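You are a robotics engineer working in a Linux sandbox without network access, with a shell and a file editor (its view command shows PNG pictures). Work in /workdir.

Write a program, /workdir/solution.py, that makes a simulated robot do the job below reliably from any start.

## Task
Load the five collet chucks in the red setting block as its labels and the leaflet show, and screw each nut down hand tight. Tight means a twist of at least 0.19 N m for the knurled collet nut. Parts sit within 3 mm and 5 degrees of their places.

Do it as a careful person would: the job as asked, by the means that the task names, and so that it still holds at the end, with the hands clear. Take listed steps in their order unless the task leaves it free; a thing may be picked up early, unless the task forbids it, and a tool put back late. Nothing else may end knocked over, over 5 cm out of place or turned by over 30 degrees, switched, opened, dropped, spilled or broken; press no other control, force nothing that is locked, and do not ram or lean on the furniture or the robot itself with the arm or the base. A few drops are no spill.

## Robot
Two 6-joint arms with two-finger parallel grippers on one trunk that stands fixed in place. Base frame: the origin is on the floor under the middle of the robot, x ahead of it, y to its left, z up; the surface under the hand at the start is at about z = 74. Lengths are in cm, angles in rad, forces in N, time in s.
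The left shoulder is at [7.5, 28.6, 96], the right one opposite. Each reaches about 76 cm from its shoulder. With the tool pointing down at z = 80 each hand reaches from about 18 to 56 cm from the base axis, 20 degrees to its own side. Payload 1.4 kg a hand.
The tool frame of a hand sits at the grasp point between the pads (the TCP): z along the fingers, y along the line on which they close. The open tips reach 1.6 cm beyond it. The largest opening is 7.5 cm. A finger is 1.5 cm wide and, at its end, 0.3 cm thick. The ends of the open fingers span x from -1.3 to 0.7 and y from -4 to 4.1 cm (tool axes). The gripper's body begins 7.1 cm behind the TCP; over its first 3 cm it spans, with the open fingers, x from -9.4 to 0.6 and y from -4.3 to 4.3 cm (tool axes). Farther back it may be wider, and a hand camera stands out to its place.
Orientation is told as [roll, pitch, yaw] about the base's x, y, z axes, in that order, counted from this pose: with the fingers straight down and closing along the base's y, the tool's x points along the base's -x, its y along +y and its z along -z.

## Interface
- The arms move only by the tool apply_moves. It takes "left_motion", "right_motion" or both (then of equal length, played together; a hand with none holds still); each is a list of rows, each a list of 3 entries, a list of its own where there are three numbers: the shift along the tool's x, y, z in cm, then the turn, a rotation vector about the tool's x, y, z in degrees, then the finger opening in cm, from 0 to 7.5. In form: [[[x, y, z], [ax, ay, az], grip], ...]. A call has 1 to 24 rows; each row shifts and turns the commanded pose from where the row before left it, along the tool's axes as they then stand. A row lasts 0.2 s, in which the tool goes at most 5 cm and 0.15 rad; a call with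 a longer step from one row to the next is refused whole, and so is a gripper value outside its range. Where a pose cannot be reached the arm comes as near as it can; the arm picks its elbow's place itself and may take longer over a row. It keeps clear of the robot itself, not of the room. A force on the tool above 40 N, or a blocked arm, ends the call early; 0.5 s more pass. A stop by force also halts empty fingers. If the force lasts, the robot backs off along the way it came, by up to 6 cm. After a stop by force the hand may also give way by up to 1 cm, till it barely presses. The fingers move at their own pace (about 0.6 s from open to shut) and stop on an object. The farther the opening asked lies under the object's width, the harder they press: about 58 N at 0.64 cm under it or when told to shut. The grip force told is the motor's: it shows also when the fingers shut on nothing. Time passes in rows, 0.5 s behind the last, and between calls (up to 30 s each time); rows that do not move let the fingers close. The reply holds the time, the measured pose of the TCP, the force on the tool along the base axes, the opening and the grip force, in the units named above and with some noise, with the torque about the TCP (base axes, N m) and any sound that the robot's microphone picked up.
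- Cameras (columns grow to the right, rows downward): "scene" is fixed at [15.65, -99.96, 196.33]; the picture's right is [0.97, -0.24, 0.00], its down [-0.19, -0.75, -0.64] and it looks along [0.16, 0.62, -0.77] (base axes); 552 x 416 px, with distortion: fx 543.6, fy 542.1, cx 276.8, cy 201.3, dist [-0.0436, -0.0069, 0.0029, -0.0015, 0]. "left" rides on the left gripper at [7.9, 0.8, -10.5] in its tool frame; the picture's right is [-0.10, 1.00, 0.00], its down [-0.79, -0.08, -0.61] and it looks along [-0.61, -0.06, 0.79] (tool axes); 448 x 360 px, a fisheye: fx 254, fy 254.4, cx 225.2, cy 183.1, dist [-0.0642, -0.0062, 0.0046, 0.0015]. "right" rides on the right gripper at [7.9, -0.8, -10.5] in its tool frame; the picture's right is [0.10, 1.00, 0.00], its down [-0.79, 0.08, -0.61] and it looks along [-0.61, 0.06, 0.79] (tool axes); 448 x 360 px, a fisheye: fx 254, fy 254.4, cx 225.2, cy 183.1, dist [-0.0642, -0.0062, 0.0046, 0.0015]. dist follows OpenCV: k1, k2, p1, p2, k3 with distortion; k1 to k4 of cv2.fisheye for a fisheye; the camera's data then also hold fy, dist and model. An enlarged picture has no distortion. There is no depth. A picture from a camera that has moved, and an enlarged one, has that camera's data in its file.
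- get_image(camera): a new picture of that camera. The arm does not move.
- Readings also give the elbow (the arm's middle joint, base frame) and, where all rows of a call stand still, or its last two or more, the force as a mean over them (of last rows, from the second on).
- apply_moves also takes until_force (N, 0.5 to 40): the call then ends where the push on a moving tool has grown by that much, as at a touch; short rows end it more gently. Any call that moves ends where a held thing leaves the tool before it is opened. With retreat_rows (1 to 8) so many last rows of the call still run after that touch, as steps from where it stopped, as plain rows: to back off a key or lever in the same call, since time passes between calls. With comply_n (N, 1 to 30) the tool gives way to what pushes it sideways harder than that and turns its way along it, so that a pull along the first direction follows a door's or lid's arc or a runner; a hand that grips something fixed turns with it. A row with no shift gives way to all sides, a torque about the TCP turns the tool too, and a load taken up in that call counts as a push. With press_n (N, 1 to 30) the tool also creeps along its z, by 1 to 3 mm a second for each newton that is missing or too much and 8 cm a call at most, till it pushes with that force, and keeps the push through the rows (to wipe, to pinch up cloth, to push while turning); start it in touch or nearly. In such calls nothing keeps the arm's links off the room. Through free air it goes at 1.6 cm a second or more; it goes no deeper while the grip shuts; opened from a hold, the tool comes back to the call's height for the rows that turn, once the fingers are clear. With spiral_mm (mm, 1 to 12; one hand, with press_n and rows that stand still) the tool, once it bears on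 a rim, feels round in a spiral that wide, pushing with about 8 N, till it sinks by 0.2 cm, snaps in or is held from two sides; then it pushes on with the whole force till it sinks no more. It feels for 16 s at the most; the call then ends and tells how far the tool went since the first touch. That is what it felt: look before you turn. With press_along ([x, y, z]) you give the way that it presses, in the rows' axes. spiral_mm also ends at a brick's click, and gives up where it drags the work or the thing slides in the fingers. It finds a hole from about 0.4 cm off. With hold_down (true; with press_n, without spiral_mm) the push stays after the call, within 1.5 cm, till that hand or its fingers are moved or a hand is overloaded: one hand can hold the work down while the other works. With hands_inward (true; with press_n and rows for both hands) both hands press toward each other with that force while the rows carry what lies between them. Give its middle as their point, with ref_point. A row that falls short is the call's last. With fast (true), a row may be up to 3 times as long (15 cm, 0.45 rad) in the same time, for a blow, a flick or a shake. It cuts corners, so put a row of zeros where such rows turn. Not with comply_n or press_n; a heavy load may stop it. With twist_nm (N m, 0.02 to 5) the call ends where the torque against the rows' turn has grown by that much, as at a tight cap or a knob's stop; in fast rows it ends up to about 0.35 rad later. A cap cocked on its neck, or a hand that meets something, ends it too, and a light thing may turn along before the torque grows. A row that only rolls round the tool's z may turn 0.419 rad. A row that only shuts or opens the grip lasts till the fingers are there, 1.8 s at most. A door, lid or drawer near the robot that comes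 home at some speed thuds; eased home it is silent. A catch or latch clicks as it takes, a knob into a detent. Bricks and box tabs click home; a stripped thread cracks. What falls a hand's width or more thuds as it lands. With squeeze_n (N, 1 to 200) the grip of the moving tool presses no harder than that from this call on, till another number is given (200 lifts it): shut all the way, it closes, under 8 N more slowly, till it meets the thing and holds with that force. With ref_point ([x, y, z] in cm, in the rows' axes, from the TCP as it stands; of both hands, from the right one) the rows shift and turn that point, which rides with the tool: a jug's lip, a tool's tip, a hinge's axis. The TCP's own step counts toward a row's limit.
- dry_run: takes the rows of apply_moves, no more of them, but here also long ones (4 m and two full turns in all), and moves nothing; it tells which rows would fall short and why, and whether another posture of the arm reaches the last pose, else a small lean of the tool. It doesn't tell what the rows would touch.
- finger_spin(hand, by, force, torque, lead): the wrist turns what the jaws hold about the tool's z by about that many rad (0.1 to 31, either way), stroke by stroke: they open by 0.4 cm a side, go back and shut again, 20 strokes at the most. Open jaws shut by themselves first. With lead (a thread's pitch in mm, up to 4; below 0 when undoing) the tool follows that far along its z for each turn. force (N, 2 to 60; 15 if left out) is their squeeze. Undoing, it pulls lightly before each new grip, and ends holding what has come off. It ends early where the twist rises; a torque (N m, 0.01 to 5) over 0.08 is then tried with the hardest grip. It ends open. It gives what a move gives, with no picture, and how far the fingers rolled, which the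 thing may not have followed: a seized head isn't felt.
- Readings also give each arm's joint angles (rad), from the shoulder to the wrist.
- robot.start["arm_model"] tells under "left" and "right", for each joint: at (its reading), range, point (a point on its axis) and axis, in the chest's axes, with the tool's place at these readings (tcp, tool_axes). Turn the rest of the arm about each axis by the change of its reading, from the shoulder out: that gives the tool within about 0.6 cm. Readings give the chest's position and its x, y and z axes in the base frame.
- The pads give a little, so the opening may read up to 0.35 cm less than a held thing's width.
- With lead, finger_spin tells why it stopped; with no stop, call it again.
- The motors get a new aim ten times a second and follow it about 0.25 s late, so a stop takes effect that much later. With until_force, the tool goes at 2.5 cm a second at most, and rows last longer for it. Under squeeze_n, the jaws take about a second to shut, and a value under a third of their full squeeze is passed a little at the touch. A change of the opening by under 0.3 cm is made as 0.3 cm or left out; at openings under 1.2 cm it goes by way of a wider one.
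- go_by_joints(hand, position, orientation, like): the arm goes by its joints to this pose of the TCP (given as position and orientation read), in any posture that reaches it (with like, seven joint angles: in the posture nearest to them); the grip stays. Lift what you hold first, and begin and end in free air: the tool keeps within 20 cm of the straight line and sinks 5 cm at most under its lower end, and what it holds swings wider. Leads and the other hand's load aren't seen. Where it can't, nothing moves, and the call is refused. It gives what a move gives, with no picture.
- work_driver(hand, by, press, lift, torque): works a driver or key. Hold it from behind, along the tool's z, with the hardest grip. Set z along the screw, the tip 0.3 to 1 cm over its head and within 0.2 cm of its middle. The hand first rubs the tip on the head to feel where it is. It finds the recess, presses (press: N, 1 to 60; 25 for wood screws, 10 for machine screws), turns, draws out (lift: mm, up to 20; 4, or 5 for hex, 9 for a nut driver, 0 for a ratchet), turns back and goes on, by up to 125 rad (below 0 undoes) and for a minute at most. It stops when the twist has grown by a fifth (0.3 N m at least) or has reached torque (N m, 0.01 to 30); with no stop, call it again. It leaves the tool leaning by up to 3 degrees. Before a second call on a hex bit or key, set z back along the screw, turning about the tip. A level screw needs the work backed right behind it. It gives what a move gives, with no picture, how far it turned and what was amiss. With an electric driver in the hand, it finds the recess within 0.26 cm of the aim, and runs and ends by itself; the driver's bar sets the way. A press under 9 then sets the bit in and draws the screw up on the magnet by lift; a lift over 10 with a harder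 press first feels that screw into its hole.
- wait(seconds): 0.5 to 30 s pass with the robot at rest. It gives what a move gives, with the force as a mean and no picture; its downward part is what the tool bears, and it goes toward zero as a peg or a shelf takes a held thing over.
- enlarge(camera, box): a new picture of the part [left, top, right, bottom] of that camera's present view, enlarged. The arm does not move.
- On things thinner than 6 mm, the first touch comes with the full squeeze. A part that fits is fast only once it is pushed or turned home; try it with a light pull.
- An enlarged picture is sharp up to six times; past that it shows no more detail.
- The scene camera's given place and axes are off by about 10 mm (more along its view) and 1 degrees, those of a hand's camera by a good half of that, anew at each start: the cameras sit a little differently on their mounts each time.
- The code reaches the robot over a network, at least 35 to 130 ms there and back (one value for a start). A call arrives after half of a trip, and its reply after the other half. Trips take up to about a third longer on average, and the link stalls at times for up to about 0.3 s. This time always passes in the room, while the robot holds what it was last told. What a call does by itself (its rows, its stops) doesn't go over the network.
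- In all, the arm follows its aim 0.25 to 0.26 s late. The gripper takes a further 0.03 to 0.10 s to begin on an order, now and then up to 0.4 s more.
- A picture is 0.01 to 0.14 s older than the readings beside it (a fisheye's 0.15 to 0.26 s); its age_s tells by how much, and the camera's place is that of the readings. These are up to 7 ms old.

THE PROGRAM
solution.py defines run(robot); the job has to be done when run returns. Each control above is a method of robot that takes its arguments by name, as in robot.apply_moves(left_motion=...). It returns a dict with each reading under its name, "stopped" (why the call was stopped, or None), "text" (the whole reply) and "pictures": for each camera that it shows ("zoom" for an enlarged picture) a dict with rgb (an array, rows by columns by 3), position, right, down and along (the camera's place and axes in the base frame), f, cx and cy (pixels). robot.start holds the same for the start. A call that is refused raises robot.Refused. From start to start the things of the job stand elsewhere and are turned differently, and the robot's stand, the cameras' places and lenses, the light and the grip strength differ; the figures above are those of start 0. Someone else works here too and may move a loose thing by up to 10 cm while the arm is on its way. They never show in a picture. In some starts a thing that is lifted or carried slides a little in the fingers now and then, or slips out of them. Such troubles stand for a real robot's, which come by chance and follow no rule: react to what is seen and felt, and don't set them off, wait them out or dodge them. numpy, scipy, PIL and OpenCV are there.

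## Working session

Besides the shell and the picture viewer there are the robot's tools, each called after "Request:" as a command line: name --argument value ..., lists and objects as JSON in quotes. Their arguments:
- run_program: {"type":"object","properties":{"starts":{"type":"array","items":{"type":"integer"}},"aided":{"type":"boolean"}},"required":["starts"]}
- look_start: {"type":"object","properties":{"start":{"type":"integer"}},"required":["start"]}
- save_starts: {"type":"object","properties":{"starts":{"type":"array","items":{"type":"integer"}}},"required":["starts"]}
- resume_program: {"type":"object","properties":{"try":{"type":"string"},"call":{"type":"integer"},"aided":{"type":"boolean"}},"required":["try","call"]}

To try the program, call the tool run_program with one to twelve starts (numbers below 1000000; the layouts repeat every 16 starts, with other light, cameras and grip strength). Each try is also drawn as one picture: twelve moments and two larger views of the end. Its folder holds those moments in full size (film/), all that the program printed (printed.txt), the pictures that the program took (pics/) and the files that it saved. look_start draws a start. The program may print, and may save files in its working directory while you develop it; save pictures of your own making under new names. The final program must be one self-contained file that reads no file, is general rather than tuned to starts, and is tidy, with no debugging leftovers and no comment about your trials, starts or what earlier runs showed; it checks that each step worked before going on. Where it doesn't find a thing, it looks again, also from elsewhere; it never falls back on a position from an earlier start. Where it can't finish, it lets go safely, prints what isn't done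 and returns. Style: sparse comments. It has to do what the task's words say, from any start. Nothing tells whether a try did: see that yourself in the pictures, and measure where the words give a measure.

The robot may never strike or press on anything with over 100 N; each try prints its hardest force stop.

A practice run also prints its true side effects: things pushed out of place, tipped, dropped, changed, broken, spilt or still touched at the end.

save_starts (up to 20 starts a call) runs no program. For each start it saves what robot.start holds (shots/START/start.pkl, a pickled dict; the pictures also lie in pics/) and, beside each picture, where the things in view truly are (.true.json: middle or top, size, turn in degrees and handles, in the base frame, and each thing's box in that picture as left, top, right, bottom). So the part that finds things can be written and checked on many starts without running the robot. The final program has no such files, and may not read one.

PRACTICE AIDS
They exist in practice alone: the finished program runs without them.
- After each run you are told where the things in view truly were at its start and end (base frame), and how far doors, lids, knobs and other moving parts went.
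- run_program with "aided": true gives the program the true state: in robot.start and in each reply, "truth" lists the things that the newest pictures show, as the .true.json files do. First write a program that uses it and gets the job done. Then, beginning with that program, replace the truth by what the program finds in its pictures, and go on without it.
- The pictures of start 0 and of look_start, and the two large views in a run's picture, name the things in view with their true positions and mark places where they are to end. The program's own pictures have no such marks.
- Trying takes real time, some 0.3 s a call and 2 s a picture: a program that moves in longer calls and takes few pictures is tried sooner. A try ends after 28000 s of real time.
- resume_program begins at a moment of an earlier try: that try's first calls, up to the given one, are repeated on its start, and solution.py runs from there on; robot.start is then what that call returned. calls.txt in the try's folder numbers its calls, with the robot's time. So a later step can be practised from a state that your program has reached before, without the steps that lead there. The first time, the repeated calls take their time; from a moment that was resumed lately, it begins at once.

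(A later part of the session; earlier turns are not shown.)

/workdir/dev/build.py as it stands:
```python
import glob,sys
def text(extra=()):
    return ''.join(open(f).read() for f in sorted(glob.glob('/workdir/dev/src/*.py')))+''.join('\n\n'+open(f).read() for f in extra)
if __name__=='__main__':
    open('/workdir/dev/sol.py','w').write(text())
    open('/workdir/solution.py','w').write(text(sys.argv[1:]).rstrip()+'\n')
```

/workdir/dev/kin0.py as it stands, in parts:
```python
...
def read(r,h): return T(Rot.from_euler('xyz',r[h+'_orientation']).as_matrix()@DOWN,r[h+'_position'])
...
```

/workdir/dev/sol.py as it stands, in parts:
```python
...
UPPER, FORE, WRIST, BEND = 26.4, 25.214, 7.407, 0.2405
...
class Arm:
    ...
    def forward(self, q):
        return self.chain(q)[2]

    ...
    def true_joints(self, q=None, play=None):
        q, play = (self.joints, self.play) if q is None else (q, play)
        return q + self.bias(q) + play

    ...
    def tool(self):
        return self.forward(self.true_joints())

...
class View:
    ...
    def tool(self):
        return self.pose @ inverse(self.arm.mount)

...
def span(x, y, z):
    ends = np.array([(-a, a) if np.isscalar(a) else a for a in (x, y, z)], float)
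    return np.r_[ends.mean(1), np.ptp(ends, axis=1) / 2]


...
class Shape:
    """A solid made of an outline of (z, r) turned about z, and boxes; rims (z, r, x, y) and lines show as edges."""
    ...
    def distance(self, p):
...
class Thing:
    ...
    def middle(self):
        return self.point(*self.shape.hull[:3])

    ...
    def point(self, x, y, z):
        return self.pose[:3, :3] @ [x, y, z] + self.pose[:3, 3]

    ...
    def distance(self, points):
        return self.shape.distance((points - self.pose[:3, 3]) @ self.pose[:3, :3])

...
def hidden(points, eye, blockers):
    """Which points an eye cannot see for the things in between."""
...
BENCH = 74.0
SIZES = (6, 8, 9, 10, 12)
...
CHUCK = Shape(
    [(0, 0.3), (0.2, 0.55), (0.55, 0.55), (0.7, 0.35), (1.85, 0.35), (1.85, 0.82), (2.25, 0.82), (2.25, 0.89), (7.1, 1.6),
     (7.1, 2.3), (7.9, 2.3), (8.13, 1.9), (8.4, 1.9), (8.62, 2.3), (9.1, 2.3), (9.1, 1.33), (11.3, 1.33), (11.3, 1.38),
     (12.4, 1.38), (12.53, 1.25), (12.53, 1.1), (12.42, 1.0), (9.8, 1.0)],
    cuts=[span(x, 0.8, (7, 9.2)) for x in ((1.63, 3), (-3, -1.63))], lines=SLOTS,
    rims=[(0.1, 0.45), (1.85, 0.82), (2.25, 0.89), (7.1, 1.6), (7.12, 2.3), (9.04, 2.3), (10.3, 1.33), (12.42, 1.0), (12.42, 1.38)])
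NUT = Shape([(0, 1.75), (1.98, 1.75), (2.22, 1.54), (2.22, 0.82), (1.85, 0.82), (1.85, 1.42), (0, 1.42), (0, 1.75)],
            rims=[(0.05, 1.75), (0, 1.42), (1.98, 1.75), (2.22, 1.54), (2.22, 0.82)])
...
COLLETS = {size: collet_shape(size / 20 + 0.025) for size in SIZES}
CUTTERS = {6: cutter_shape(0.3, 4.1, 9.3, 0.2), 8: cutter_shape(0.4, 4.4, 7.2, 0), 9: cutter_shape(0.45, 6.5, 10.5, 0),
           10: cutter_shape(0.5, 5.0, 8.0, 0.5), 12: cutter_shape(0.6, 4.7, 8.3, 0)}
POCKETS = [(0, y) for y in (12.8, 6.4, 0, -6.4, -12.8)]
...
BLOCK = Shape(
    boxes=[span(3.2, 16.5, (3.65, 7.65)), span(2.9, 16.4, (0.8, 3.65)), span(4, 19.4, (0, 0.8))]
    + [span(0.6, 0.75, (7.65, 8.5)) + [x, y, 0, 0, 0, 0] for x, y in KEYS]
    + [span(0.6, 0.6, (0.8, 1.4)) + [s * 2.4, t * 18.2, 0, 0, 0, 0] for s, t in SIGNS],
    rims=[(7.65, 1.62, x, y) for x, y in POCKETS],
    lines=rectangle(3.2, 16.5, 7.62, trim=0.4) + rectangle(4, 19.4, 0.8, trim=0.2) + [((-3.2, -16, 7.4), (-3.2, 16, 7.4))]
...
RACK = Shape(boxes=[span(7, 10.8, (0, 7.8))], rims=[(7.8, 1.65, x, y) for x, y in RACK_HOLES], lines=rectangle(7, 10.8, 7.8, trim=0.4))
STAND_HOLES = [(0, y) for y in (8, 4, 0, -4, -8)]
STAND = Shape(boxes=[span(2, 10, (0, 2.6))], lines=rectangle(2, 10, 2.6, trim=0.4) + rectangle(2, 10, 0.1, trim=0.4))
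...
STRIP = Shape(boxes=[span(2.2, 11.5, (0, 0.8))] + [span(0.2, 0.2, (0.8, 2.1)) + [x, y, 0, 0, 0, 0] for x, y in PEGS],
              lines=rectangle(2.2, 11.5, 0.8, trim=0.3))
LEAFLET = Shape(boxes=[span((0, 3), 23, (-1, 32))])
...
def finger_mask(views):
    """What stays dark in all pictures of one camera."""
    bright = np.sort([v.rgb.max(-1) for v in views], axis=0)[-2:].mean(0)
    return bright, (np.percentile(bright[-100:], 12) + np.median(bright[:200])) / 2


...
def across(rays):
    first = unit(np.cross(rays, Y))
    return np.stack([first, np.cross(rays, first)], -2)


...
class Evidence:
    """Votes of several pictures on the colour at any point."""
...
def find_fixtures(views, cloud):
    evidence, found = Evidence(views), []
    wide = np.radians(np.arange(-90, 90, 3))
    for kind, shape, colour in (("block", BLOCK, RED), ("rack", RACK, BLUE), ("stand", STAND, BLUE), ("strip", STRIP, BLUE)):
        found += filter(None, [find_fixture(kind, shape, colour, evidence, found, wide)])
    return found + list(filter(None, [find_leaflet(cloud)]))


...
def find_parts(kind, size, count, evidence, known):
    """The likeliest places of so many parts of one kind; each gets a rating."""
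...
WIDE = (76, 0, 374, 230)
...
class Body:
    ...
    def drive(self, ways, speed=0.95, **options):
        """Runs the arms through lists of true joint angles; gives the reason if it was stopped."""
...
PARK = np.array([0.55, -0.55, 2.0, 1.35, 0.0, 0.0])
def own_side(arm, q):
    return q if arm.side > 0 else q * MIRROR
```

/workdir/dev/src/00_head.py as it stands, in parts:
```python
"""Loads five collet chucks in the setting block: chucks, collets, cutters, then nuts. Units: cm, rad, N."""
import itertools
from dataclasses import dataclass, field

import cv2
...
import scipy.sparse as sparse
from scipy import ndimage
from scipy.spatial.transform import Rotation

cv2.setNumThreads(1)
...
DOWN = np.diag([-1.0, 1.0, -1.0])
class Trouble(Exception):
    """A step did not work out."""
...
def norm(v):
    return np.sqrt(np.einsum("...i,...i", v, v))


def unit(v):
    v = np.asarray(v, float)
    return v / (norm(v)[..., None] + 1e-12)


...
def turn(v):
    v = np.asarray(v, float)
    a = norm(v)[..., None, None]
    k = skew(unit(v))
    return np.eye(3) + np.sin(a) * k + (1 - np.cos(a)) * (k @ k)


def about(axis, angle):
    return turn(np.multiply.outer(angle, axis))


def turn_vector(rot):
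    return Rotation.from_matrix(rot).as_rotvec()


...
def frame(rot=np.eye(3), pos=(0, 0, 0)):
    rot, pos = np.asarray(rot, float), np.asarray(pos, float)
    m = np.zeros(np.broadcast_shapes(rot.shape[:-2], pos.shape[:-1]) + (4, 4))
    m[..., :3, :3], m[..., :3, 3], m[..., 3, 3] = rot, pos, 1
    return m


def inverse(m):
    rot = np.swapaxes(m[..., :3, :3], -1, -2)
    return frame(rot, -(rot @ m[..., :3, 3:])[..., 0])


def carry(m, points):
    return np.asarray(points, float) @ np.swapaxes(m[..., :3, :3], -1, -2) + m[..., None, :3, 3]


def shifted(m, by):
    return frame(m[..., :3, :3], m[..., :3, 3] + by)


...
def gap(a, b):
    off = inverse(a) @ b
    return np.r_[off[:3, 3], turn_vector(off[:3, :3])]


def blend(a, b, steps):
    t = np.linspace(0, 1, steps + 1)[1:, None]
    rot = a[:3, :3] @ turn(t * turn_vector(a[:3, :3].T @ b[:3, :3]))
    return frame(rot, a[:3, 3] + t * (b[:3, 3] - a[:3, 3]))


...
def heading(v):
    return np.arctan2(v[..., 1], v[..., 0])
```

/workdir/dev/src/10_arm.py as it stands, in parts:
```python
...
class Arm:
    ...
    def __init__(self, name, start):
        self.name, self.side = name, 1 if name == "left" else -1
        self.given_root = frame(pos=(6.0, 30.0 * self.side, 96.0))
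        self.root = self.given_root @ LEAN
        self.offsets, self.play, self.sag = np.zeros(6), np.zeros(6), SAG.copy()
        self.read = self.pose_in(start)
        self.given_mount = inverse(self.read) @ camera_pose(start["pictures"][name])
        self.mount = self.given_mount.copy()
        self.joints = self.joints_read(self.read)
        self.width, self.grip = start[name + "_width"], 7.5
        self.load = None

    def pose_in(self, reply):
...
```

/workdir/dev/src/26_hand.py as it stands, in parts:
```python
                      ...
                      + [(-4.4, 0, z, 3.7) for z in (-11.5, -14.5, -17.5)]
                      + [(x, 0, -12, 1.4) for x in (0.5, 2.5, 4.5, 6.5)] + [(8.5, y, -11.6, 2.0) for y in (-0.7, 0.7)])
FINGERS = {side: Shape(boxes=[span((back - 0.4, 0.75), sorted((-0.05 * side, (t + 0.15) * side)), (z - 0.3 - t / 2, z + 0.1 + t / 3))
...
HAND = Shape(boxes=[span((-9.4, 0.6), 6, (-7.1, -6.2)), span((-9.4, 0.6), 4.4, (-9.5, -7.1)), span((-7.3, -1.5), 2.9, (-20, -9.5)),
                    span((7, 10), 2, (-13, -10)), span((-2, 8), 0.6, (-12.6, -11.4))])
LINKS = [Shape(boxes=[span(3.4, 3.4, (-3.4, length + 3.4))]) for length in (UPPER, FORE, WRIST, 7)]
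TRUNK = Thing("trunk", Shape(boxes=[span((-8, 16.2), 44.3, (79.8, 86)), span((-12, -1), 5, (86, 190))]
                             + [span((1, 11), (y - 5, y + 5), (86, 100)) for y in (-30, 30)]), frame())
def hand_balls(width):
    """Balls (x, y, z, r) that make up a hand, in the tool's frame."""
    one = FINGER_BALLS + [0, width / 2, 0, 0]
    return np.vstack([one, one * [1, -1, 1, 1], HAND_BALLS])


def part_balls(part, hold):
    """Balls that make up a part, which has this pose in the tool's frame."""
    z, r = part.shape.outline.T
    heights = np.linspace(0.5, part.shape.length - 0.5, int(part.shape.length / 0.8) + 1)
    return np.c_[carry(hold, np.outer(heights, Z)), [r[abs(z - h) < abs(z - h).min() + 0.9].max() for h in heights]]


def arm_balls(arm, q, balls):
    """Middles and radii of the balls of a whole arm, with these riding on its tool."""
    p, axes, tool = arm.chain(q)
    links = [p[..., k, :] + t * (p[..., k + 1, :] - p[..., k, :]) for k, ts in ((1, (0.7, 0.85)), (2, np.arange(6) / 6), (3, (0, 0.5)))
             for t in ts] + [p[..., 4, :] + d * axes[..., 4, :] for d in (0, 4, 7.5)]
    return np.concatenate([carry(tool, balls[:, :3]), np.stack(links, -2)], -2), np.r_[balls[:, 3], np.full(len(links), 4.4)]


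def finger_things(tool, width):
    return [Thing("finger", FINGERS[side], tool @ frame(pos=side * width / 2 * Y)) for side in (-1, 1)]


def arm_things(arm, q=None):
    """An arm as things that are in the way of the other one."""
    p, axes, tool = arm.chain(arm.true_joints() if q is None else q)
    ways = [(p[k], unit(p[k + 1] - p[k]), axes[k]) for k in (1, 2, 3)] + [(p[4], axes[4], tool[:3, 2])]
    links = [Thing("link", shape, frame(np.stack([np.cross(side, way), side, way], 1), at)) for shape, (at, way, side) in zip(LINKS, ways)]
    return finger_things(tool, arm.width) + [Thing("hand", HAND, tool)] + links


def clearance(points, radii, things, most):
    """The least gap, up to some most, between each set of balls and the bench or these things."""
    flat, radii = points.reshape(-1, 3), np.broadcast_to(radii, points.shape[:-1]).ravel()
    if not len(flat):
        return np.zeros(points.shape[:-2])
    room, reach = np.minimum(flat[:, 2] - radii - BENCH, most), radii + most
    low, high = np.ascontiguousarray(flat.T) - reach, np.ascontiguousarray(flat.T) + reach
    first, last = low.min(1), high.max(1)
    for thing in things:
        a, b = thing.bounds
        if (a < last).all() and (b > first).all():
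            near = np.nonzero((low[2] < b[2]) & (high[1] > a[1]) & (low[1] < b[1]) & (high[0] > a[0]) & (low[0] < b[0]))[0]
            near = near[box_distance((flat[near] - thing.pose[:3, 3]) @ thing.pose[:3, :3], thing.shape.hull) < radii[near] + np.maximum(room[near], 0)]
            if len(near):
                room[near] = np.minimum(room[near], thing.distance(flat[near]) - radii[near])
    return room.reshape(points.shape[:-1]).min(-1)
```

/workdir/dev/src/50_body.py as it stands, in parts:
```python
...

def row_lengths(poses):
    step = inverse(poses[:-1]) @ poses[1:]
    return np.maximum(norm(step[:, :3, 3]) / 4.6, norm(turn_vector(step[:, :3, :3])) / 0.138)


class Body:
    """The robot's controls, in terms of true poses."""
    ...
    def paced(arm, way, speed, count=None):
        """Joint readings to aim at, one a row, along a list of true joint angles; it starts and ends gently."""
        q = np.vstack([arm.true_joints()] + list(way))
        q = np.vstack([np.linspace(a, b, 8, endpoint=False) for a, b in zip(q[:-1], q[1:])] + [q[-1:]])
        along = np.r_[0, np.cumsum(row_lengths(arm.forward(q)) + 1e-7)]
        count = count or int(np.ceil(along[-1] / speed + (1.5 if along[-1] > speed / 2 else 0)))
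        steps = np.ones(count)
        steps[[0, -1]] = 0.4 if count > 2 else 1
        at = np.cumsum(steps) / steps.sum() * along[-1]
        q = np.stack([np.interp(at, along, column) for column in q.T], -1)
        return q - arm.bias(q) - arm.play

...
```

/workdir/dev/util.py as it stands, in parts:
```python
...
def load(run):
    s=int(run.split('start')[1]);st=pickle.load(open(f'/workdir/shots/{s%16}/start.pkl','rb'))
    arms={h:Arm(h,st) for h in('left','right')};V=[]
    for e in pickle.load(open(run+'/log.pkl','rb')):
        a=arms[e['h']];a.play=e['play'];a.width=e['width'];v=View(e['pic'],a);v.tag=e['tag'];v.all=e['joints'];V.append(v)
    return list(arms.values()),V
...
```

View /tmp/a.png

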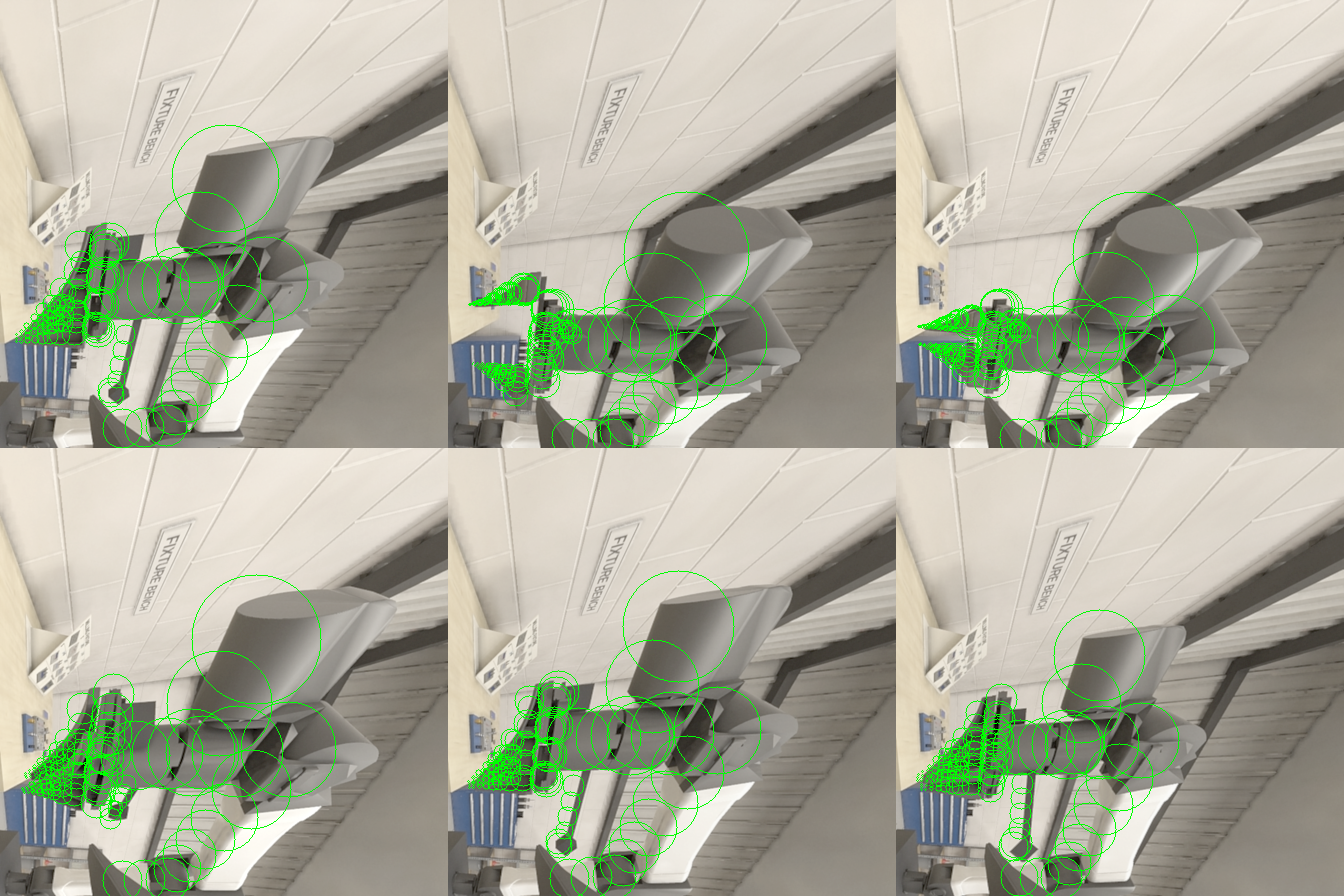

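```bash
cd /workdir/dev; python3 - <<'E'
p='/workdir/dev/src/26_hand.py';s=open(p).read()
s=s.replace("[(x, 0, -12, 1.4) for x in (0.5, 2.5, 4.5, 6.5)] + [(8.5, y, -11.6, 2.0) for y in (-0.7, 0.7)]","[(x, 0, -12.6, 1.3) for x in (0.5, 2.5, 4.5, 6.5)] + [(8.5, y, -12, 2.1) for y in (-0.7, 0.7)]")
s=s.replace("span((7, 10), 2, (-13, -10)), span((-2, 8), 0.6, (-12.6, -11.4))","span((7, 10), 2, (-13.5, -10.3)), span((-2, 8), 0.6, (-13.2, -12))")
s=s.replace('''    links = [p[..., k, :] + t * (p[..., k + 1, :] - p[..., k, :]) for k, ts in ((1, (0.7, 0.85)), (2, np.arange(6) / 6), (3, (0, 0.5)))
             for t in ts] + [p[..., 4, :] + d * axes[..., 4, :] for d in (0, 4, 7.5)]
''','''    _, shoulder, elbow, wrist, hand, _ = np.moveaxis(p, -2, 0)
    tube = (about(axes[..., 2, :] * BEND, 1.0) @ unit(wrist - elbow)[..., None])[..., 0]
    links = [elbow + t * (shoulder - elbow) for t in (0, 0.15, 0.3)] + [wrist - d * tube for d in range(0, 25, 4)]
    links += [hand + t * (wrist - hand) + d * axes[..., 4, :] for t in (0, 0.6) for d in (0, 4, 7.5)]
''').replace("about(axes[..., 2, :] * BEND, 1.0)","turn(axes[..., 2, :] * BEND)")
s=s.replace('''LINKS = [Shape(boxes=[span(3.4, 3.4, (-3.4, length + 3.4))]) for length in (UPPER, FORE, WRIST, 7)]''',
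'''LINKS = [Shape(boxes=[span(x, 3.4, (-3.4, length + 3.4))]) for x, length in ((3.4, UPPER), ((-8, 3.4), FORE), ((-10.5, 3.4), WRIST))]''')
s=s.replace('''    ways = [(p[k], unit(p[k + 1] - p[k]), axes[k]) for k in (1, 2, 3)] + [(p[4], axes[4], tool[:3, 2])]
    links = [Thing("link", shape, frame(np.stack([np.cross(side, way), side, way], 1), at)) for shape, (at, way, side) in zip(LINKS, ways)]
''','''    ways, side = unit(np.diff(p[1:5], axis=0)), axes[1]
    links = [Thing("link", shape, frame(np.stack([np.cross(side, way), side, way], 1), at)) for shape, at, way in zip(LINKS, p[1:], ways)]
''')
open(p,'w').write(s)
p='/workdir/dev/src/00_head.py';s=open(p).read()
s=s.replace("import itertools\nfrom dataclasses import dataclass, field\n","import functools\nimport itertools\nfrom dataclasses import dataclass\n").replace("from scipy import ndimage\n","from scipy import ndimage\nfrom scipy.sparse.csgraph import dijkstra\n")
open(p,'w').write(s)
E
cat > src/45_plan.py <<'E'
# ---------------------------------------------------------------- planning

RNG = np.random.default_rng(0)
SPINS = frame(about(Z, np.radians(np.arange(0, 360, 12))))
PADS = ((-0.1, 0.85, 0.25), (-0.35, 0.2, 0.0))
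SPARE, BACK, NEVER = 1.2, 5.0, 99.0


def girth(part):
    return 2.72 if part.kind == "chuck" else 2 * part.shape.radius


@functools.cache
def grip_table(kind, shape):
    """The ways to grip a part: tool poses in its frame, and a cost for each."""
    part = Thing(kind, shape, frame())
    heights = {"chuck": (10.9, 11.6), "collet": (2.7,), "nut": (1.25,)}.get(kind) or (min(5.6, shape.length - 1.9), shape.length - 1.2)
    balls, poses, costs = hand_balls(girth(part) + 0.5), [], []
    for lean, (rank, height), (x, z, cost) in itertools.product(np.radians(np.arange(-100, 101, 10)), enumerate(heights), PADS):
        pose = frame(about(Y, -lean) @ DOWN, height * Z) @ frame(pos=(-x, 0, -z))
        if (part.distance(carry(pose, balls[:, :3])) - balls[:, 3] + 0.05 * np.clip(1.45 - balls[:, 2], 0, 7)).min() > 0.12:
            poses.append(pose), costs.append(cost + 0.2 * rank)
    return np.array(poses), np.array(costs)


def grips(part):
    return grip_table(part.kind, part.shape)[0]


def backed(tool, by):
    return shifted(tool, by * unit(0.6 * Z - tool[..., :3, 2]))


def grip_costs(arm, part, lift, things, only=True):
    """For each grip and spin: how awkward it is to close on a part here and lift it, or to do the reverse."""
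    tools = part.pose @ SPINS @ grips(part)[:, None]
    cost = 0.5 * np.arccos(np.clip(-tools[..., 2, 2], -1, 1)) ** 2 + 8 * tools[..., 2, 1] ** 2
    at = np.nonzero((tools[..., 2, 2] < 0.2) & (abs(tools[..., 2, 1]) < 0.45) & np.reshape(only, (-1, 1)))
    tools = tools[at]
    stations = [tools, backed(tools, BACK), shifted(tools, lift * Z), backed(tools, 2), shifted(tools, lift / 2 * Z)]
    q, room = arm.inverse(np.array(stations))
    room, free = room.min(0), np.ones(len(tools))
    for joints, spare in zip(q, (SPARE, SPARE, 0, SPARE, 0)):
        alive = (room > 0.03) & (free > 0.1)
        free[alive] = np.minimum(free[alive], clearance(*arm_balls(arm, joints[alive], hand_balls(girth(part) + spare)), things, 1.0))
    out = np.full(cost.shape, NEVER)
    out[at] = np.where((room > 0.03) & (free > 0.1), cost[at] + 3 * (1 - free) ** 2 + 40 * np.maximum(0.25 - room, 0) ** 2, NEVER)
    return out


def row_lengths(a, b):
    cosine = (np.einsum("...ij,...ij", a[..., :3, :3], b[..., :3, :3]) - 1) / 2
    return np.maximum(norm(a[..., :3, 3] - b[..., :3, 3]) / 4.6, np.arccos(np.clip(cosine, -1, 1)) / 0.138)


def route(arm, goal, balls, things, margin=2.5):
    """Joint angles on a free way to the goal, and a safe speed at each; None if there is no such way."""
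    ends = np.array([arm.true_joints(), goal])
    tools = arm.forward(ends)
    steps = [(3, 0), (6, 0), (10, 0), (16, 0), (0, 4), (4, 4), (8, 6), (14, 8), (6, 12)]
    rise = np.array([0, -1, 0.2, 0.6, 0, 0])
    mixed = ends[0] + RNG.random((40, 6)).round() ** 0 * RNG.random((40, 1)) * (ends[1] - ends[0])
    nodes = np.vstack([arm.inverse(shifted(tools, up * Z - back * tools[:, :3, 2]))[0] for up, back in steps]
                      + [ends + by * rise for by in (0.15, 0.3, 0.5, 0.8)]
                      + [mixed + RNG.random((40, 1)) * rise + RNG.normal(0, 0.25, (40, 6))])
    nodes = np.vstack([ends, nodes[arm.room(nodes) > 0.02]])
    at_ends = clearance(*arm_balls(arm, ends, balls), things, margin)

    def spare(q):
        away = 4 * row_lengths(arm.forward(q)[:, None], tools)
        free = clearance(*arm_balls(arm, q, balls), things, 4.0)
        return free - np.minimum((at_ends - 0.2 + 0.2 * away).min(1), margin), free

    nodes = nodes[spare(nodes)[0] >= 0]
    thirds = arm.forward(nodes[:, None] + np.linspace(0, 1, 4)[:, None, None, None] * (nodes - nodes[:, None]))
    length = row_lengths(thirds[:-1], thirds[1:]).sum(0)
    cost, known = length + 1.5, {}
    for _ in range(150):
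        far, before = dijkstra(cost, indices=0, return_predecessors=True)
        if far[1] > 900:
            return None
        path = [1]
        while path[0]:
            path.insert(0, before[path[0]])
        for i, j in zip(path, path[1:]):
            if (i, j) not in known:
                q = np.linspace(nodes[i], nodes[j], int(4 * length[i, j]) + 3)[1:]
                over, free = spare(q)
                if over.min() < 0:
                    cost[i, j] = cost[j, i] = 1000
                    break
                known[i, j] = q, free
        else:
            q, free = (np.concatenate(column) for column in zip(*(known[edge] for edge in zip(path, path[1:]))))
            return q, np.clip(0.15 + ndimage.minimum_filter1d(free, 5) / 5, 0.3, 0.95)
    return None


def vantage(arm, spots, things, blockers, unlike=(), steep=0.6, far=20.0):
    """Joint angles from which an arm's camera sees these spots well, and from another side than some given eyes."""
    target, count = np.mean(spots, axis=0), 2500
    ways = unit(RNG.normal(size=(count, 3)))
    ways[:, 2] = abs(ways[:, 2])
    seen = unit(np.c_[RNG.uniform(-0.3, 0.3, count), RNG.uniform(-0.55, -0.25, count), np.ones(count)])
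    own, world = across(seen), across(-ways) @ turn(ways * RNG.uniform(-np.pi, np.pi, (count, 1)))
    rot = np.swapaxes(np.concatenate([world, -ways[:, None]], 1), 1, 2) @ np.concatenate([own, seen[:, None]], 1)
    q = arm.inverse(frame(rot, target + ways * RNG.uniform(far * 0.85, far + 22, (count, 1))) @ inverse(arm.mount))[0]
    q = np.vstack([arm.true_joints(), q[arm.room(q) > 0.1]])
    tools = arm.forward(q)
    eyes = tools @ arm.mount
    sight = eyes[:, :3, 3] - target
    cost = ((norm(sight) - far) / 14) ** 2 + 2 * (np.arcsin(unit(sight)[:, 2]) - steep) ** 2 + 0.03 * row_lengths(tools, tools[0])
    for eye in unlike:
        cost += 2.5 * (unit(sight) @ unit(eye - target)) ** 4
    x, y, z = carry(inverse(eyes[0]), [target])[0]
    cost[0] += -0.5 if abs(x) < 0.55 * z and -0.65 * z < y < -0.15 * z else NEVER
    order = np.argsort(cost)[:120]
    order = order[clearance(*arm_balls(arm, q[order], hand_balls(arm.width)), things, 3.0) > 2.0]
    best = (NEVER / 2, None)
    for i in order[:40]:
        if cost[i] < best[0]:
            lost = hidden(np.asarray(spots), eyes[i, :3, 3], blockers + finger_things(tools[i], arm.width)).mean()
            best = min(best, (cost[i] + 6 * lost, q[i]), key=lambda option: option[0])
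    return best[1]


E
sed -i 's/RNG.random((40, 6)).round() \*\* 0 \* //' src/45_plan.py
python3 - <<'E'
p='/workdir/dev/src/50_body.py';s=open(p).read()
s=s.replace('''def row_lengths(poses):
    step = inverse(poses[:-1]) @ poses[1:]
    return np.maximum(norm(step[:, :3, 3]) / 4.6, norm(turn_vector(step[:, :3, :3])) / 0.138)


''','')
s=s.replace('''        q = np.vstack([np.linspace(a, b, 8, endpoint=False) for a, b in zip(q[:-1], q[1:])] + [q[-1:]])
        along = np.r_[0, np.cumsum(row_lengths(arm.forward(q)) + 1e-7)]
        count = count or int(np.ceil(along[-1] / speed + (1.5 if along[-1] > speed / 2 else 0)))
''','''        q = np.vstack([np.linspace(a, b, 8, endpoint=False) for a, b in zip(q[:-1], q[1:])] + [q[-1:]])
        tools = arm.forward(q)
        along = np.r_[0, np.cumsum(row_lengths(tools[:-1], tools[1:]) / np.repeat(np.broadcast_to(speed, len(way)), 8) + 1e-7)]
        count = count or int(np.ceil(along[-1] + (1.5 if along[-1] > 0.5 else 0)))
''')
open(p,'w').write(s)
E
python3 build.py; cat > t_plan.py <<'E'
from util import *
import sys,time
for s in map(int,sys.argv[1:]):
    f=f'/tmp/world{s}.pkl'
    arms,S,c=pickle.load(open(f'/tmp/cal{s}.pkl','rb'))
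    if not os.path.exists(f):
        for a in arms:
            own=[v for v in S if v.arm is a];b,l=finger_mask(own)
            for v in own: v.covered=cv2.dilate(np.uint8(b<l),np.ones((5,5),np.uint8))>0
        F=find_fixtures(S,c);ev=Evidence(S,F);known=[]
        for kind,size,n in [('chuck',0,5),('nut',0,5)]+[('collet',z,1) for z in SIZES]:
            known+=[t for t in find_parts(kind,size,n,ev,known)[:n] if t.rating>.44 and 13<t.middle[0]<74 and (size!=12 or t.upright)]
        pickle.dump([(t.kind,t.size,t.pose) for t in F+known],open(f,'wb'))
    SH=dict(block=BLOCK,rack=RACK,stand=STAND,strip=STRIP,leaflet=LEAFLET,chuck=CHUCK,nut=NUT)
    W=[Thing(k,SH.get(k) or COLLETS[z],p,z) for k,z,p in pickle.load(open(f,'rb'))]
    if s in(6,7):W=[t for t in W if t.kind!='leaflet']
    B=W[0];st=[t for t in W if t.kind=='stand'][0]
    W+=[Thing('cutter',CUTTERS[z],frame(pos=st.point(x,y,.4)),z) for z,(x,y) in zip((10,6,12,9,8),STAND_HOLES)]+[TRUNK]
    print('start',s,B.foot)
    t0=time.time();n=0
    seat={}
    for k,z in enumerate(SIZES):
        p=B.point(*POCKETS[k],0.55);ch=[Thing('chuck',CHUCK,frame(pos=B.point(*q,.55))) for q in POCKETS]
        cu=[Thing('cutter',CUTTERS[zz],frame(pos=B.point(*q,10.4))) for q,zz in zip(POCKETS,SIZES)]
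        fx=[t for t in W if not len(t.shape.outline)]
        for kind,sh,h,lift,obs in (('chuck',CHUCK,.85,7.5,ch[:k]),('collet',COLLETS[z],11,3,ch),('cutter',CUTTERS[z],10.3,4,ch+cu[:k]),('nut',NUT,11.5,9,ch+cu)):
            seat[kind,z]=[grip_costs(a,Thing(kind,sh,frame(pos=p+h*Z)),lift,fx+obs).min(1) for a in arms];n+=2
    for t in W:
        if not len(t.shape.outline):continue
        A=[grip_costs(a,t,4,[u for u in W if u is not t]).min(1) for a in arms];n+=2
        print('  %-6s %2d %s %s pick %4.1f %4.1f ->'%(t.kind,t.size,t.middle[:2].round(0),'U' if t.upright else '%4d'%np.degrees(heading(t.axis)),A[0].min(),A[1].min()),
          ' '.join('%4.1f'%min((a+b).min() for a,b in zip(A,seat[t.kind,z])) for z in ([t.size] if t.size else SIZES)))
    print('  ms',1e3*(time.time()-t0)/n)
E
python3 t_plan.py 0 7 11
```

```text
start 0 [51.12 -9.94 74.03]
  chuck   0 [42. 37.]  152 pick  0.0 99.0 ->  0.6  1.5  2.9  2.9  3.1
  chuck   0 [28. -2.]   43 pick  0.0  0.0 ->  0.5  1.0  1.0  1.0  1.0
  chuck   0 [43.  1.] -134 pick  0.0  0.0 ->  0.7  0.6  0.6  0.6  0.6
  chuck   0 [57. 25.]   23 pick  0.1 99.0 ->  2.6  2.6  2.6  2.6  2.6
  chuck   0 [27. 32.] -120 pick  1.1 99.0 ->  1.8  2.6  2.6  2.6  2.6
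  nut     0 [ 33. -18.] U pick  1.4  1.1 ->  2.3  2.3  2.5  1.9  1.4
  nut     0 [ 32. -35.] U pick 99.0  1.0 ->  2.5  2.2  2.4  1.8  1.3
  nut     0 [ 64. -56.] U pick 99.0  2.4 ->  2.7  2.7  2.7  2.7  2.7
  nut     0 [ 61. -30.] U pick 99.0  2.0 ->  2.7  2.4  2.7  2.1  2.0
  nut     0 [ 40. -13.] U pick  1.9  1.1 ->  2.4  2.4  2.7  2.0  1.5
  collet  6 [ 63. -41.] U pick 99.0  0.1 ->  1.2
  collet  8 [ 57. -31.]  -29 pick 99.0 99.0 -> 99.7
  collet  9 [ 57. -38.] U pick 99.0  0.0 ->  0.9
  collet 10 [ 30. -43.] U pick 99.0  0.0 ->  0.5
  cutter 10 [ 47. -33.] U pick 99.0  0.0 ->  0.1
  cutter  6 [ 47. -37.] U pick 99.0  0.0 ->  0.3
  cutter 12 [ 48. -41.] U pick 99.0  0.0 ->  0.1
  cutter  9 [ 48. -45.] U pick 99.0  0.0 ->  0.1
  cutter  8 [ 48. -49.] U pick 99.0  0.0 ->  0.1
  ms 12.001627530807104
start 7 [55.94 -4.98 74.25]
  chuck   0 [43.  2.]  -27 pick  1.7  0.8 ->  6.3 99.2 99.1 99.1 99.1
  chuck   0 [43. 39.]    0 pick  1.8 99.0 ->  2.8  2.8  2.8  2.8  2.8
  chuck   0 [46. 12.] -175 pick 99.0 99.0 -> 99.1 99.2 99.1 99.1 99.1
  chuck   0 [38. 10.]  147 pick 99.0 99.0 -> 99.1 99.2 99.1 99.1 99.1
  chuck   0 [61. 20.]  -62 pick 99.0 99.0 -> 99.1 99.2 99.1 99.1 99.1
  nut     0 [47. -7.] U pick  0.7  0.5 ->  1.4  1.7  1.7  1.4  1.4
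  nut     0 [ 37. -17.] U pick  1.0  0.6 ->  1.7  2.0  2.0  1.7  1.4
  nut     0 [ 38. -48.] U pick 99.0  0.7 ->  2.3  2.3  2.1  1.8  1.5
  nut     0 [ 43. -19.] U pick  1.7  0.6 ->  1.9  1.9  1.9  1.6  1.5
  collet  6 [ 73. -28.] U pick 99.0  1.1 ->  2.5
  collet  8 [ 34. -32.] U pick  0.4  0.0 ->  1.5
  collet  9 [42. -9.] U pick  0.1  0.0 ->  1.2
  collet 10 [ 48. -55.] U pick 99.0  0.0 ->  0.9
  cutter 10 [ 54. -31.] U pick 99.0  0.0 ->  0.3
  cutter  6 [ 54. -35.] U pick 99.0  0.0 ->  0.8
  cutter 12 [ 54. -39.] U pick 99.0  0.0 ->  0.2
  cutter  9 [ 54. -43.] U pick 99.0  0.0 ->  0.3
  cutter  8 [ 54. -47.] U pick 99.0  0.0 ->  0.5
  ms 10.942848105179635
start 11 [39.96 -9.59 74.31]
  chuck   0 [33. 41.]   34 pick  0.0 99.0 ->  0.6  0.6  0.6  0.6  0.6
  chuck   0 [42. 25.] -168 pick  0.0  3.1 ->  0.8  0.8  1.8  0.9  3.9
  chuck   0 [41. 12.]   56 pick  0.0 99.0 ->  0.8  0.8  0.8  0.8  0.8
  chuck   0 [34. 13.]  106 pick 99.0 99.0 -> 99.0 99.0 99.0 99.0 99.0
  nut     0 [ 30. -58.] U pick 99.0  0.4 ->  0.7  0.8  1.5  0.4  0.4
  nut     0 [32. -9.] U pick  0.3  0.3 ->  0.4  0.7  1.4  0.3  0.3
  nut     0 [ 26. -15.] U pick  0.3  0.2 ->  0.5  0.6  1.3  0.2  0.2
  nut     0 [ 48. -11.] U pick 99.0  0.7 ->  1.5  0.8  3.2  0.7  0.7
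  nut     0 [ 17. -28.] U pick 99.0 99.0 -> 99.1 99.0 99.2 99.0 99.0
  collet  6 [ 15. -53.] U pick 99.0  0.0 ->  0.6
  collet  8 [ 44. -39.] U pick 99.0  0.0 ->  0.4
  collet  9 [ 23. -21.] U pick  0.0  0.0 ->  0.4
  collet 10 [ 47. -25.]   -3 pick 99.0  1.7 -> 99.4
  cutter 10 [ 36. -37.] U pick  0.7  0.0 ->  0.0
  cutter  6 [ 36. -41.] U pick 99.0  0.0 ->  0.1
  cutter 12 [ 37. -45.] U pick 99.0  0.0 ->  0.0
  cutter  9 [ 37. -49.] U pick 99.0  0.0 ->  0.0
  cutter  8 [ 37. -53.] U pick 99.0  0.0 ->  0.0
  ms 13.99627171064678
```

```bash
cd /workdir/dev; python3 - <<'E'
p='/workdir/dev/src/45_plan.py';s=open(p).read()
a=s.index('PADS = ');b=s.index('def row_lengths')
s=s[:a]+'''PADS = ((-0.35, 0.2, 0.0), (-0.1, 0.85, 0.25), (0.0, 1.15, 0.9))
SPARE, BACK, NEVER = 1.2, 5.0, 99.0


def grip_places(kind, shape):
    """Heights at which a part may be gripped, each with its width there and a cost."""
    if kind == "chuck":
        return [(10.7, 2.72, 0), (11.6, 2.76, 0.3), (8.1, 4.6, 0.5), (5.6, 2.85, 1.0)]
    heights = {"collet": (2.6, 1.8), "nut": (1.25, 1.6)}.get(kind) or (min(5.6, shape.length - 1.9), shape.length - 1.2)
    return [(height, 2 * shape.radius, 0.4 * rank) for rank, height in enumerate(heights)]


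@functools.cache
def grip_table(kind, shape):
    """The ways to grip a part: tool poses in its frame, widths and costs."""
    rows = []
    for lean, (height, width, cost), (x, z, more) in itertools.product(np.radians(np.arange(-170, 171, 10)), grip_places(kind, shape), PADS):
        pose, balls = frame(about(Y, -lean) @ DOWN, height * Z) @ frame(pos=(-x, 0, -z)), hand_balls(width + 0.5)
        if (shape.distance(carry(pose, balls[:, :3])) - balls[:, 3] + 0.05 * np.clip(1.45 - balls[:, 2], 0, 7)).min() > 0.1:
            rows.append((pose, width, cost + more))
    return tuple(map(np.array, zip(*rows)))


def grips(part):
    return grip_table(part.kind, part.shape)


def backed(tool, by):
    return shifted(tool, by * unit(0.6 * Z - tool[..., :3, 2]))


def grip_costs(arm, part, lift, things, only=True):
    """For each grip and spin: how awkward it is to close on a part here and lift it, or to do the reverse."""
    poses, widths, _ = grips(part)
    tools = part.pose @ SPINS @ poses[:, None]
    cost = 0.5 * np.arccos(np.clip(-tools[..., 2, 2], -1, 1)) ** 2 + 8 * tools[..., 2, 1] ** 2
    out = np.full(cost.shape, NEVER)
    for width in set(widths):
        at = np.nonzero((tools[..., 2, 2] < 0.2) & (abs(tools[..., 2, 1]) < 0.45) & (only & (widths == width))[:, None])
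        tool = tools[at]
        q, room = arm.inverse(np.array([tool, backed(tool, BACK), shifted(tool, lift * Z), backed(tool, 2), shifted(tool, lift / 2 * Z)]))
        room, free = room.min(0), np.ones(len(tool))
        for joints, spare in zip(q, (SPARE, SPARE, 0, SPARE, 0)):
            alive = (room > 0.03) & (free > 0.1)
            points, radii = arm_balls(arm, joints[alive], hand_balls(width + spare))
            off_bench = (points[..., 2] - radii).min(1) > BENCH + 0.12
            free[alive] = np.minimum(free[alive], off_bench * clearance(points, radii, things, 1.0, BENCH - 0.6))
        out[at] = np.where((room > 0.03) & (free > 0.1), cost[at] + 3 * (1 - free) ** 2 + 40 * np.maximum(0.25 - room, 0) ** 2, NEVER)
    return out


'''+s[b:]
open(p,'w').write(s)
p='/workdir/dev/src/26_hand.py';s=open(p).read()
s=s.replace("def clearance(points, radii, things, most):","def clearance(points, radii, things, most, floor=BENCH):").replace("radii - BENCH, most)","radii - floor, most)")
open(p,'w').write(s)
p='/workdir/dev/t_plan.py';s=open(p).read()
s=s.replace("A=[grip_costs(a,t,4,[u for u in W if u is not t]).min(1) for a in arms]","A=[grip_costs(a,t,4,[u for u in W if u is not t]).min(1)+grips(t)[2] for a in arms]")
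open(p,'w').write(s)
E
cat > src/65_hands.py <<'E'
# ---------------------------------------------------------------- safe moves and close looks

class Hands(Body):
    """Moves that keep clear of the things that are known."""

    def __init__(self, robot):
        super().__init__(robot)
        self.things = []

    def resting(self, *but):
        return [t for t in self.things if t not in but and all(t is not arm.load for arm in self.arms)]

    def take(self, reply):
        super().take(reply)
        for arm in self.arms:
            if arm.load:
                arm.load.pose = arm.tool @ arm.hold
        return reply

    def balls(self, arm):
        balls = np.vstack([hand_balls(width) for width in {round(arm.width), round(max(arm.grip, arm.width))}])
        return np.vstack([hand_balls(arm.width), part_balls(arm.load, arm.hold)]) if arm.load else balls

    def in_the_way(self, arm):
        other = self.other(arm)
        return self.resting() + [TRUNK] + arm_things(other) + [other.load] * bool(other.load)

    def go(self, arm, q, patient=True):
        """Travels to these joint angles; the other arm makes way if it has to."""
        other, balls = self.other(arm), self.balls(arm)
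        near = clearance(*arm_balls(arm, q, balls), arm_things(other), 3.0, 0) < 2.0
        found = None if near and patient else route(arm, q, balls, self.in_the_way(arm))
        if found is None and patient:
            self.go(other, own_side(other, PARK), False)
            found = route(arm, q, balls, self.in_the_way(arm)) or route(arm, q, balls, self.in_the_way(arm), 1.0)
        if found is None:
            raise Trouble("no free way")
        stopped = self.drive({arm: found[0]}, found[1])
        if stopped:
            raise Trouble(stopped)

    def slide(self, arm, pose, speed=0.2, **options):
        """A straight move of the tool; gives the reason if it was stopped."""
        q, room = arm.inverse(blend(arm.tool, pose, int(2 * row_lengths(arm.tool, pose)) + 1))
        if room.min() < -0.03:
            raise Trouble("out of reach")
        return self.drive({arm: q}, speed, **options)

    def settle(self, arm, pose, within=0.12, speed=0.2):
        """Goes to a pose and makes up for what the soft joints fall short."""
        for _ in range(3):
            stopped = self.slide(arm, pose, speed)
            if stopped:
                raise Trouble(stopped)
            off = gap(pose, arm.tool)
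            if norm(off[:3]) < within and norm(off[3:]) < within / 6:
                break

    def look(self, arm, box=WIDE):
        view, other = super().look(arm, box), self.other(arm)
        view.fingers = finger_things(arm.tool, arm.width) + arm_things(other)
        return view

    def watch(self, arm, spots, unlike=(), keep_off=(), **wishes):
        """Brings an arm's camera to where it sees these spots."""
        things = self.in_the_way(arm) + list(keep_off)
        q = vantage(arm, spots, things, [t for t in things if t.distance(np.asarray(spots)).min() > 0.1], unlike, **wishes)
        if q is None:
            return False
        if norm(q - arm.true_joints()) > 1e-3:
            self.go(arm, q, False)
        return True


E
python3 - <<'E'
p='/workdir/dev/src/10_arm.py';s=open(p).read()
s=s.replace("        self.load = None\n","        self.load, self.hold = None, frame()\n");open(p,'w').write(s)
E
python3 build.py; python3 t_plan.py 0 7 11 4 9 13| grep -v "cutter\|nut.*-> *[0-9]\.[0-9] *[0-9]\.[0-9] *[0-9]\.[0-9]"
```

```text
start 0 [51.12 -9.94 74.03]
  chuck   0 [42. 37.]  152 pick  0.1 99.0 ->  0.6  1.7  3.0  3.0  3.6
  chuck   0 [28. -2.]   43 pick  0.0  0.0 ->  0.6  1.3  1.3  1.3  1.3
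  chuck   0 [43.  1.] -134 pick  0.0  0.1 ->  0.6  0.6  0.6  0.6  0.6
  chuck   0 [57. 25.]   23 pick  0.1 99.0 ->  2.6  2.6  2.6  2.4  2.3
  chuck   0 [27. 32.] -120 pick  1.6 99.0 ->  2.4  3.2  3.2  3.2  3.2
  collet  6 [ 63. -41.] U pick 99.0  0.1 ->  1.6
  collet  8 [ 57. -31.]  -29 pick 99.0  3.8 ->  7.8
  collet  9 [ 57. -38.] U pick 99.0  0.0 ->  1.3
  collet 10 [ 30. -43.] U pick 99.0  0.0 ->  1.0
  ms 29.24221601241674
start 7 [55.94 -4.98 74.25]
  chuck   0 [43.  2.]  -27 pick  0.3  0.3 ->  6.0 99.3 99.3 99.1 99.2
  chuck   0 [43. 39.]    0 pick  2.1 99.0 ->  3.1  3.1  3.1  3.1  3.1
  chuck   0 [46. 12.] -175 pick  4.5  4.5 ->  6.0  5.5 99.4 99.1  5.2
  chuck   0 [38. 10.]  147 pick  3.3  3.3 ->  6.8 99.5 99.4 99.1  6.0
  chuck   0 [61. 20.]  -62 pick  0.5 99.0 -> 99.4 99.5 99.4 99.1 99.2
  collet  6 [ 73. -28.] U pick 99.0  1.5 ->  3.0
  collet  8 [ 34. -32.] U pick  0.4  0.0 ->  2.0
  collet  9 [42. -9.] U pick  0.1  0.0 ->  1.6
  collet 10 [ 48. -55.] U pick 99.0  0.0 ->  1.3
  ms 24.304157809207315
start 11 [39.96 -9.59 74.31]
  chuck   0 [33. 41.]   34 pick  0.0 99.0 ->  0.8  0.8  0.8  0.8  0.8
  chuck   0 [42. 25.] -168 pick  0.3  3.3 ->  1.1  1.4  2.1  1.2  4.0
  chuck   0 [41. 12.]   56 pick  0.0  1.1 ->  1.0  1.0  1.0  1.0  1.0
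  chuck   0 [34. 13.]  106 pick  5.1 99.0 -> 99.0 99.0 99.0 99.0 99.0
  collet  6 [ 15. -53.] U pick 99.0  0.0 ->  1.1
  collet  8 [ 44. -39.] U pick 99.0  0.0 ->  0.9
  collet  9 [ 23. -21.] U pick  0.0  0.0 ->  0.9
  collet 10 [ 47. -25.]   -3 pick 99.0  0.3 -> 99.3
  ms 32.525743308820225
start 4 [56.78  0.46 74.09]
  chuck   0 [47. 11.] -144 pick  0.0  0.0 ->  0.4  0.7  0.7  0.8  0.5
  chuck   0 [65. 31.]  -56 pick  0.9 99.0 -> 99.2 99.4 99.5 99.4 99.2
  chuck   0 [56. 51.]    7 pick  0.4 99.0 -> 99.2 99.4 99.4 99.4 99.2
  chuck   0 [51. 55.]  152 pick  0.0 99.0 ->  0.4  0.7  0.7  0.7  0.9
  chuck   0 [51. 24.]  -72 pick 99.0 99.0 -> 99.2 99.4 99.5 99.4 99.2
  nut     0 [ 62. -43.] U pick 99.0  0.6 -> 99.1  1.9  1.8  1.8  0.7
  nut     0 [ 40. -38.] U pick 99.0  0.3 -> 99.1  1.2  0.9  0.9  0.6
  collet  6 [ 34. -15.] U pick  0.0  0.0 ->  1.6
  collet  8 [43. -0.] U pick  0.0  0.0 ->  1.5
  collet  9 [48. -0.] U pick  0.1  0.0 ->  2.0
  collet 10 [ 36. -20.] U pick  0.1  0.0 ->  1.4
  collet 12 [ 60. -52.] U pick 99.0  0.1 ->  1.6
  ms 23.271444439888
start 9 [55.77 -5.13 73.67]
  chuck   0 [44.  7.] -132 pick  5.8 99.0 -> 99.4 99.5 99.4 99.4 99.2
  chuck   0 [42. -0.]   44 pick  2.9  3.3 -> 99.4 99.5 99.4 99.4 99.2
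  chuck   0 [33.  9.]  -34 pick  0.0  0.0 ->  1.7  1.8  1.8  1.8  0.7
  chuck   0 [ 47. -15.]   76 pick  1.0  0.7 ->  2.9  2.9  2.9  2.9  3.0
  chuck   0 [50. 17.]  -92 pick  2.2  3.1 ->  3.0  3.0  3.0  3.0  3.0
  nut     0 [68. -5.] U pick 99.0 99.0 -> 99.1 99.2 99.4 99.2 99.1
  collet  6 [ 54. -23.] U pick 99.0  3.0 ->  4.2
  collet  8 [ 36. -28.] U pick  0.4  0.0 ->  2.0
  collet  9 [36. -6.] U pick  0.0  0.0 ->  1.6
  collet 10 [ 56. -52.] U pick 99.0  0.1 ->  1.5
  ms 22.97040438040709
start 13 [50.25 -0.2  74.1 ]
  chuck   0 [44.  4.]   94 pick  2.6  1.7 ->  2.9  2.9  2.9  3.0  3.6
  chuck   0 [49. 27.]  -14 pick  0.0 99.0 ->  2.4  1.5  1.3  1.2  1.2
  chuck   0 [33. 11.]  -93 pick  0.0  0.1 ->  1.1  0.8  1.1  0.7  0.6
  chuck   0 [32. -3.]  -14 pick  0.0  0.0 ->  0.9  0.9  0.9  0.9  0.9
  nut     0 [ 56. -14.] U pick 99.0 99.0 -> 99.1 99.1 99.4 99.2 99.1
  collet  6 [ 61. -27.] U pick 99.0  0.1 ->  2.0
  collet  8 [ 59. -20.] U pick 99.0  0.1 ->  2.0
  collet  9 [39.  5.] U pick  0.0  0.0 ->  1.3
  collet 10 [ 38. -46.] U pick 99.0  0.0 ->  1.1
  ms 26.8540947060836
```

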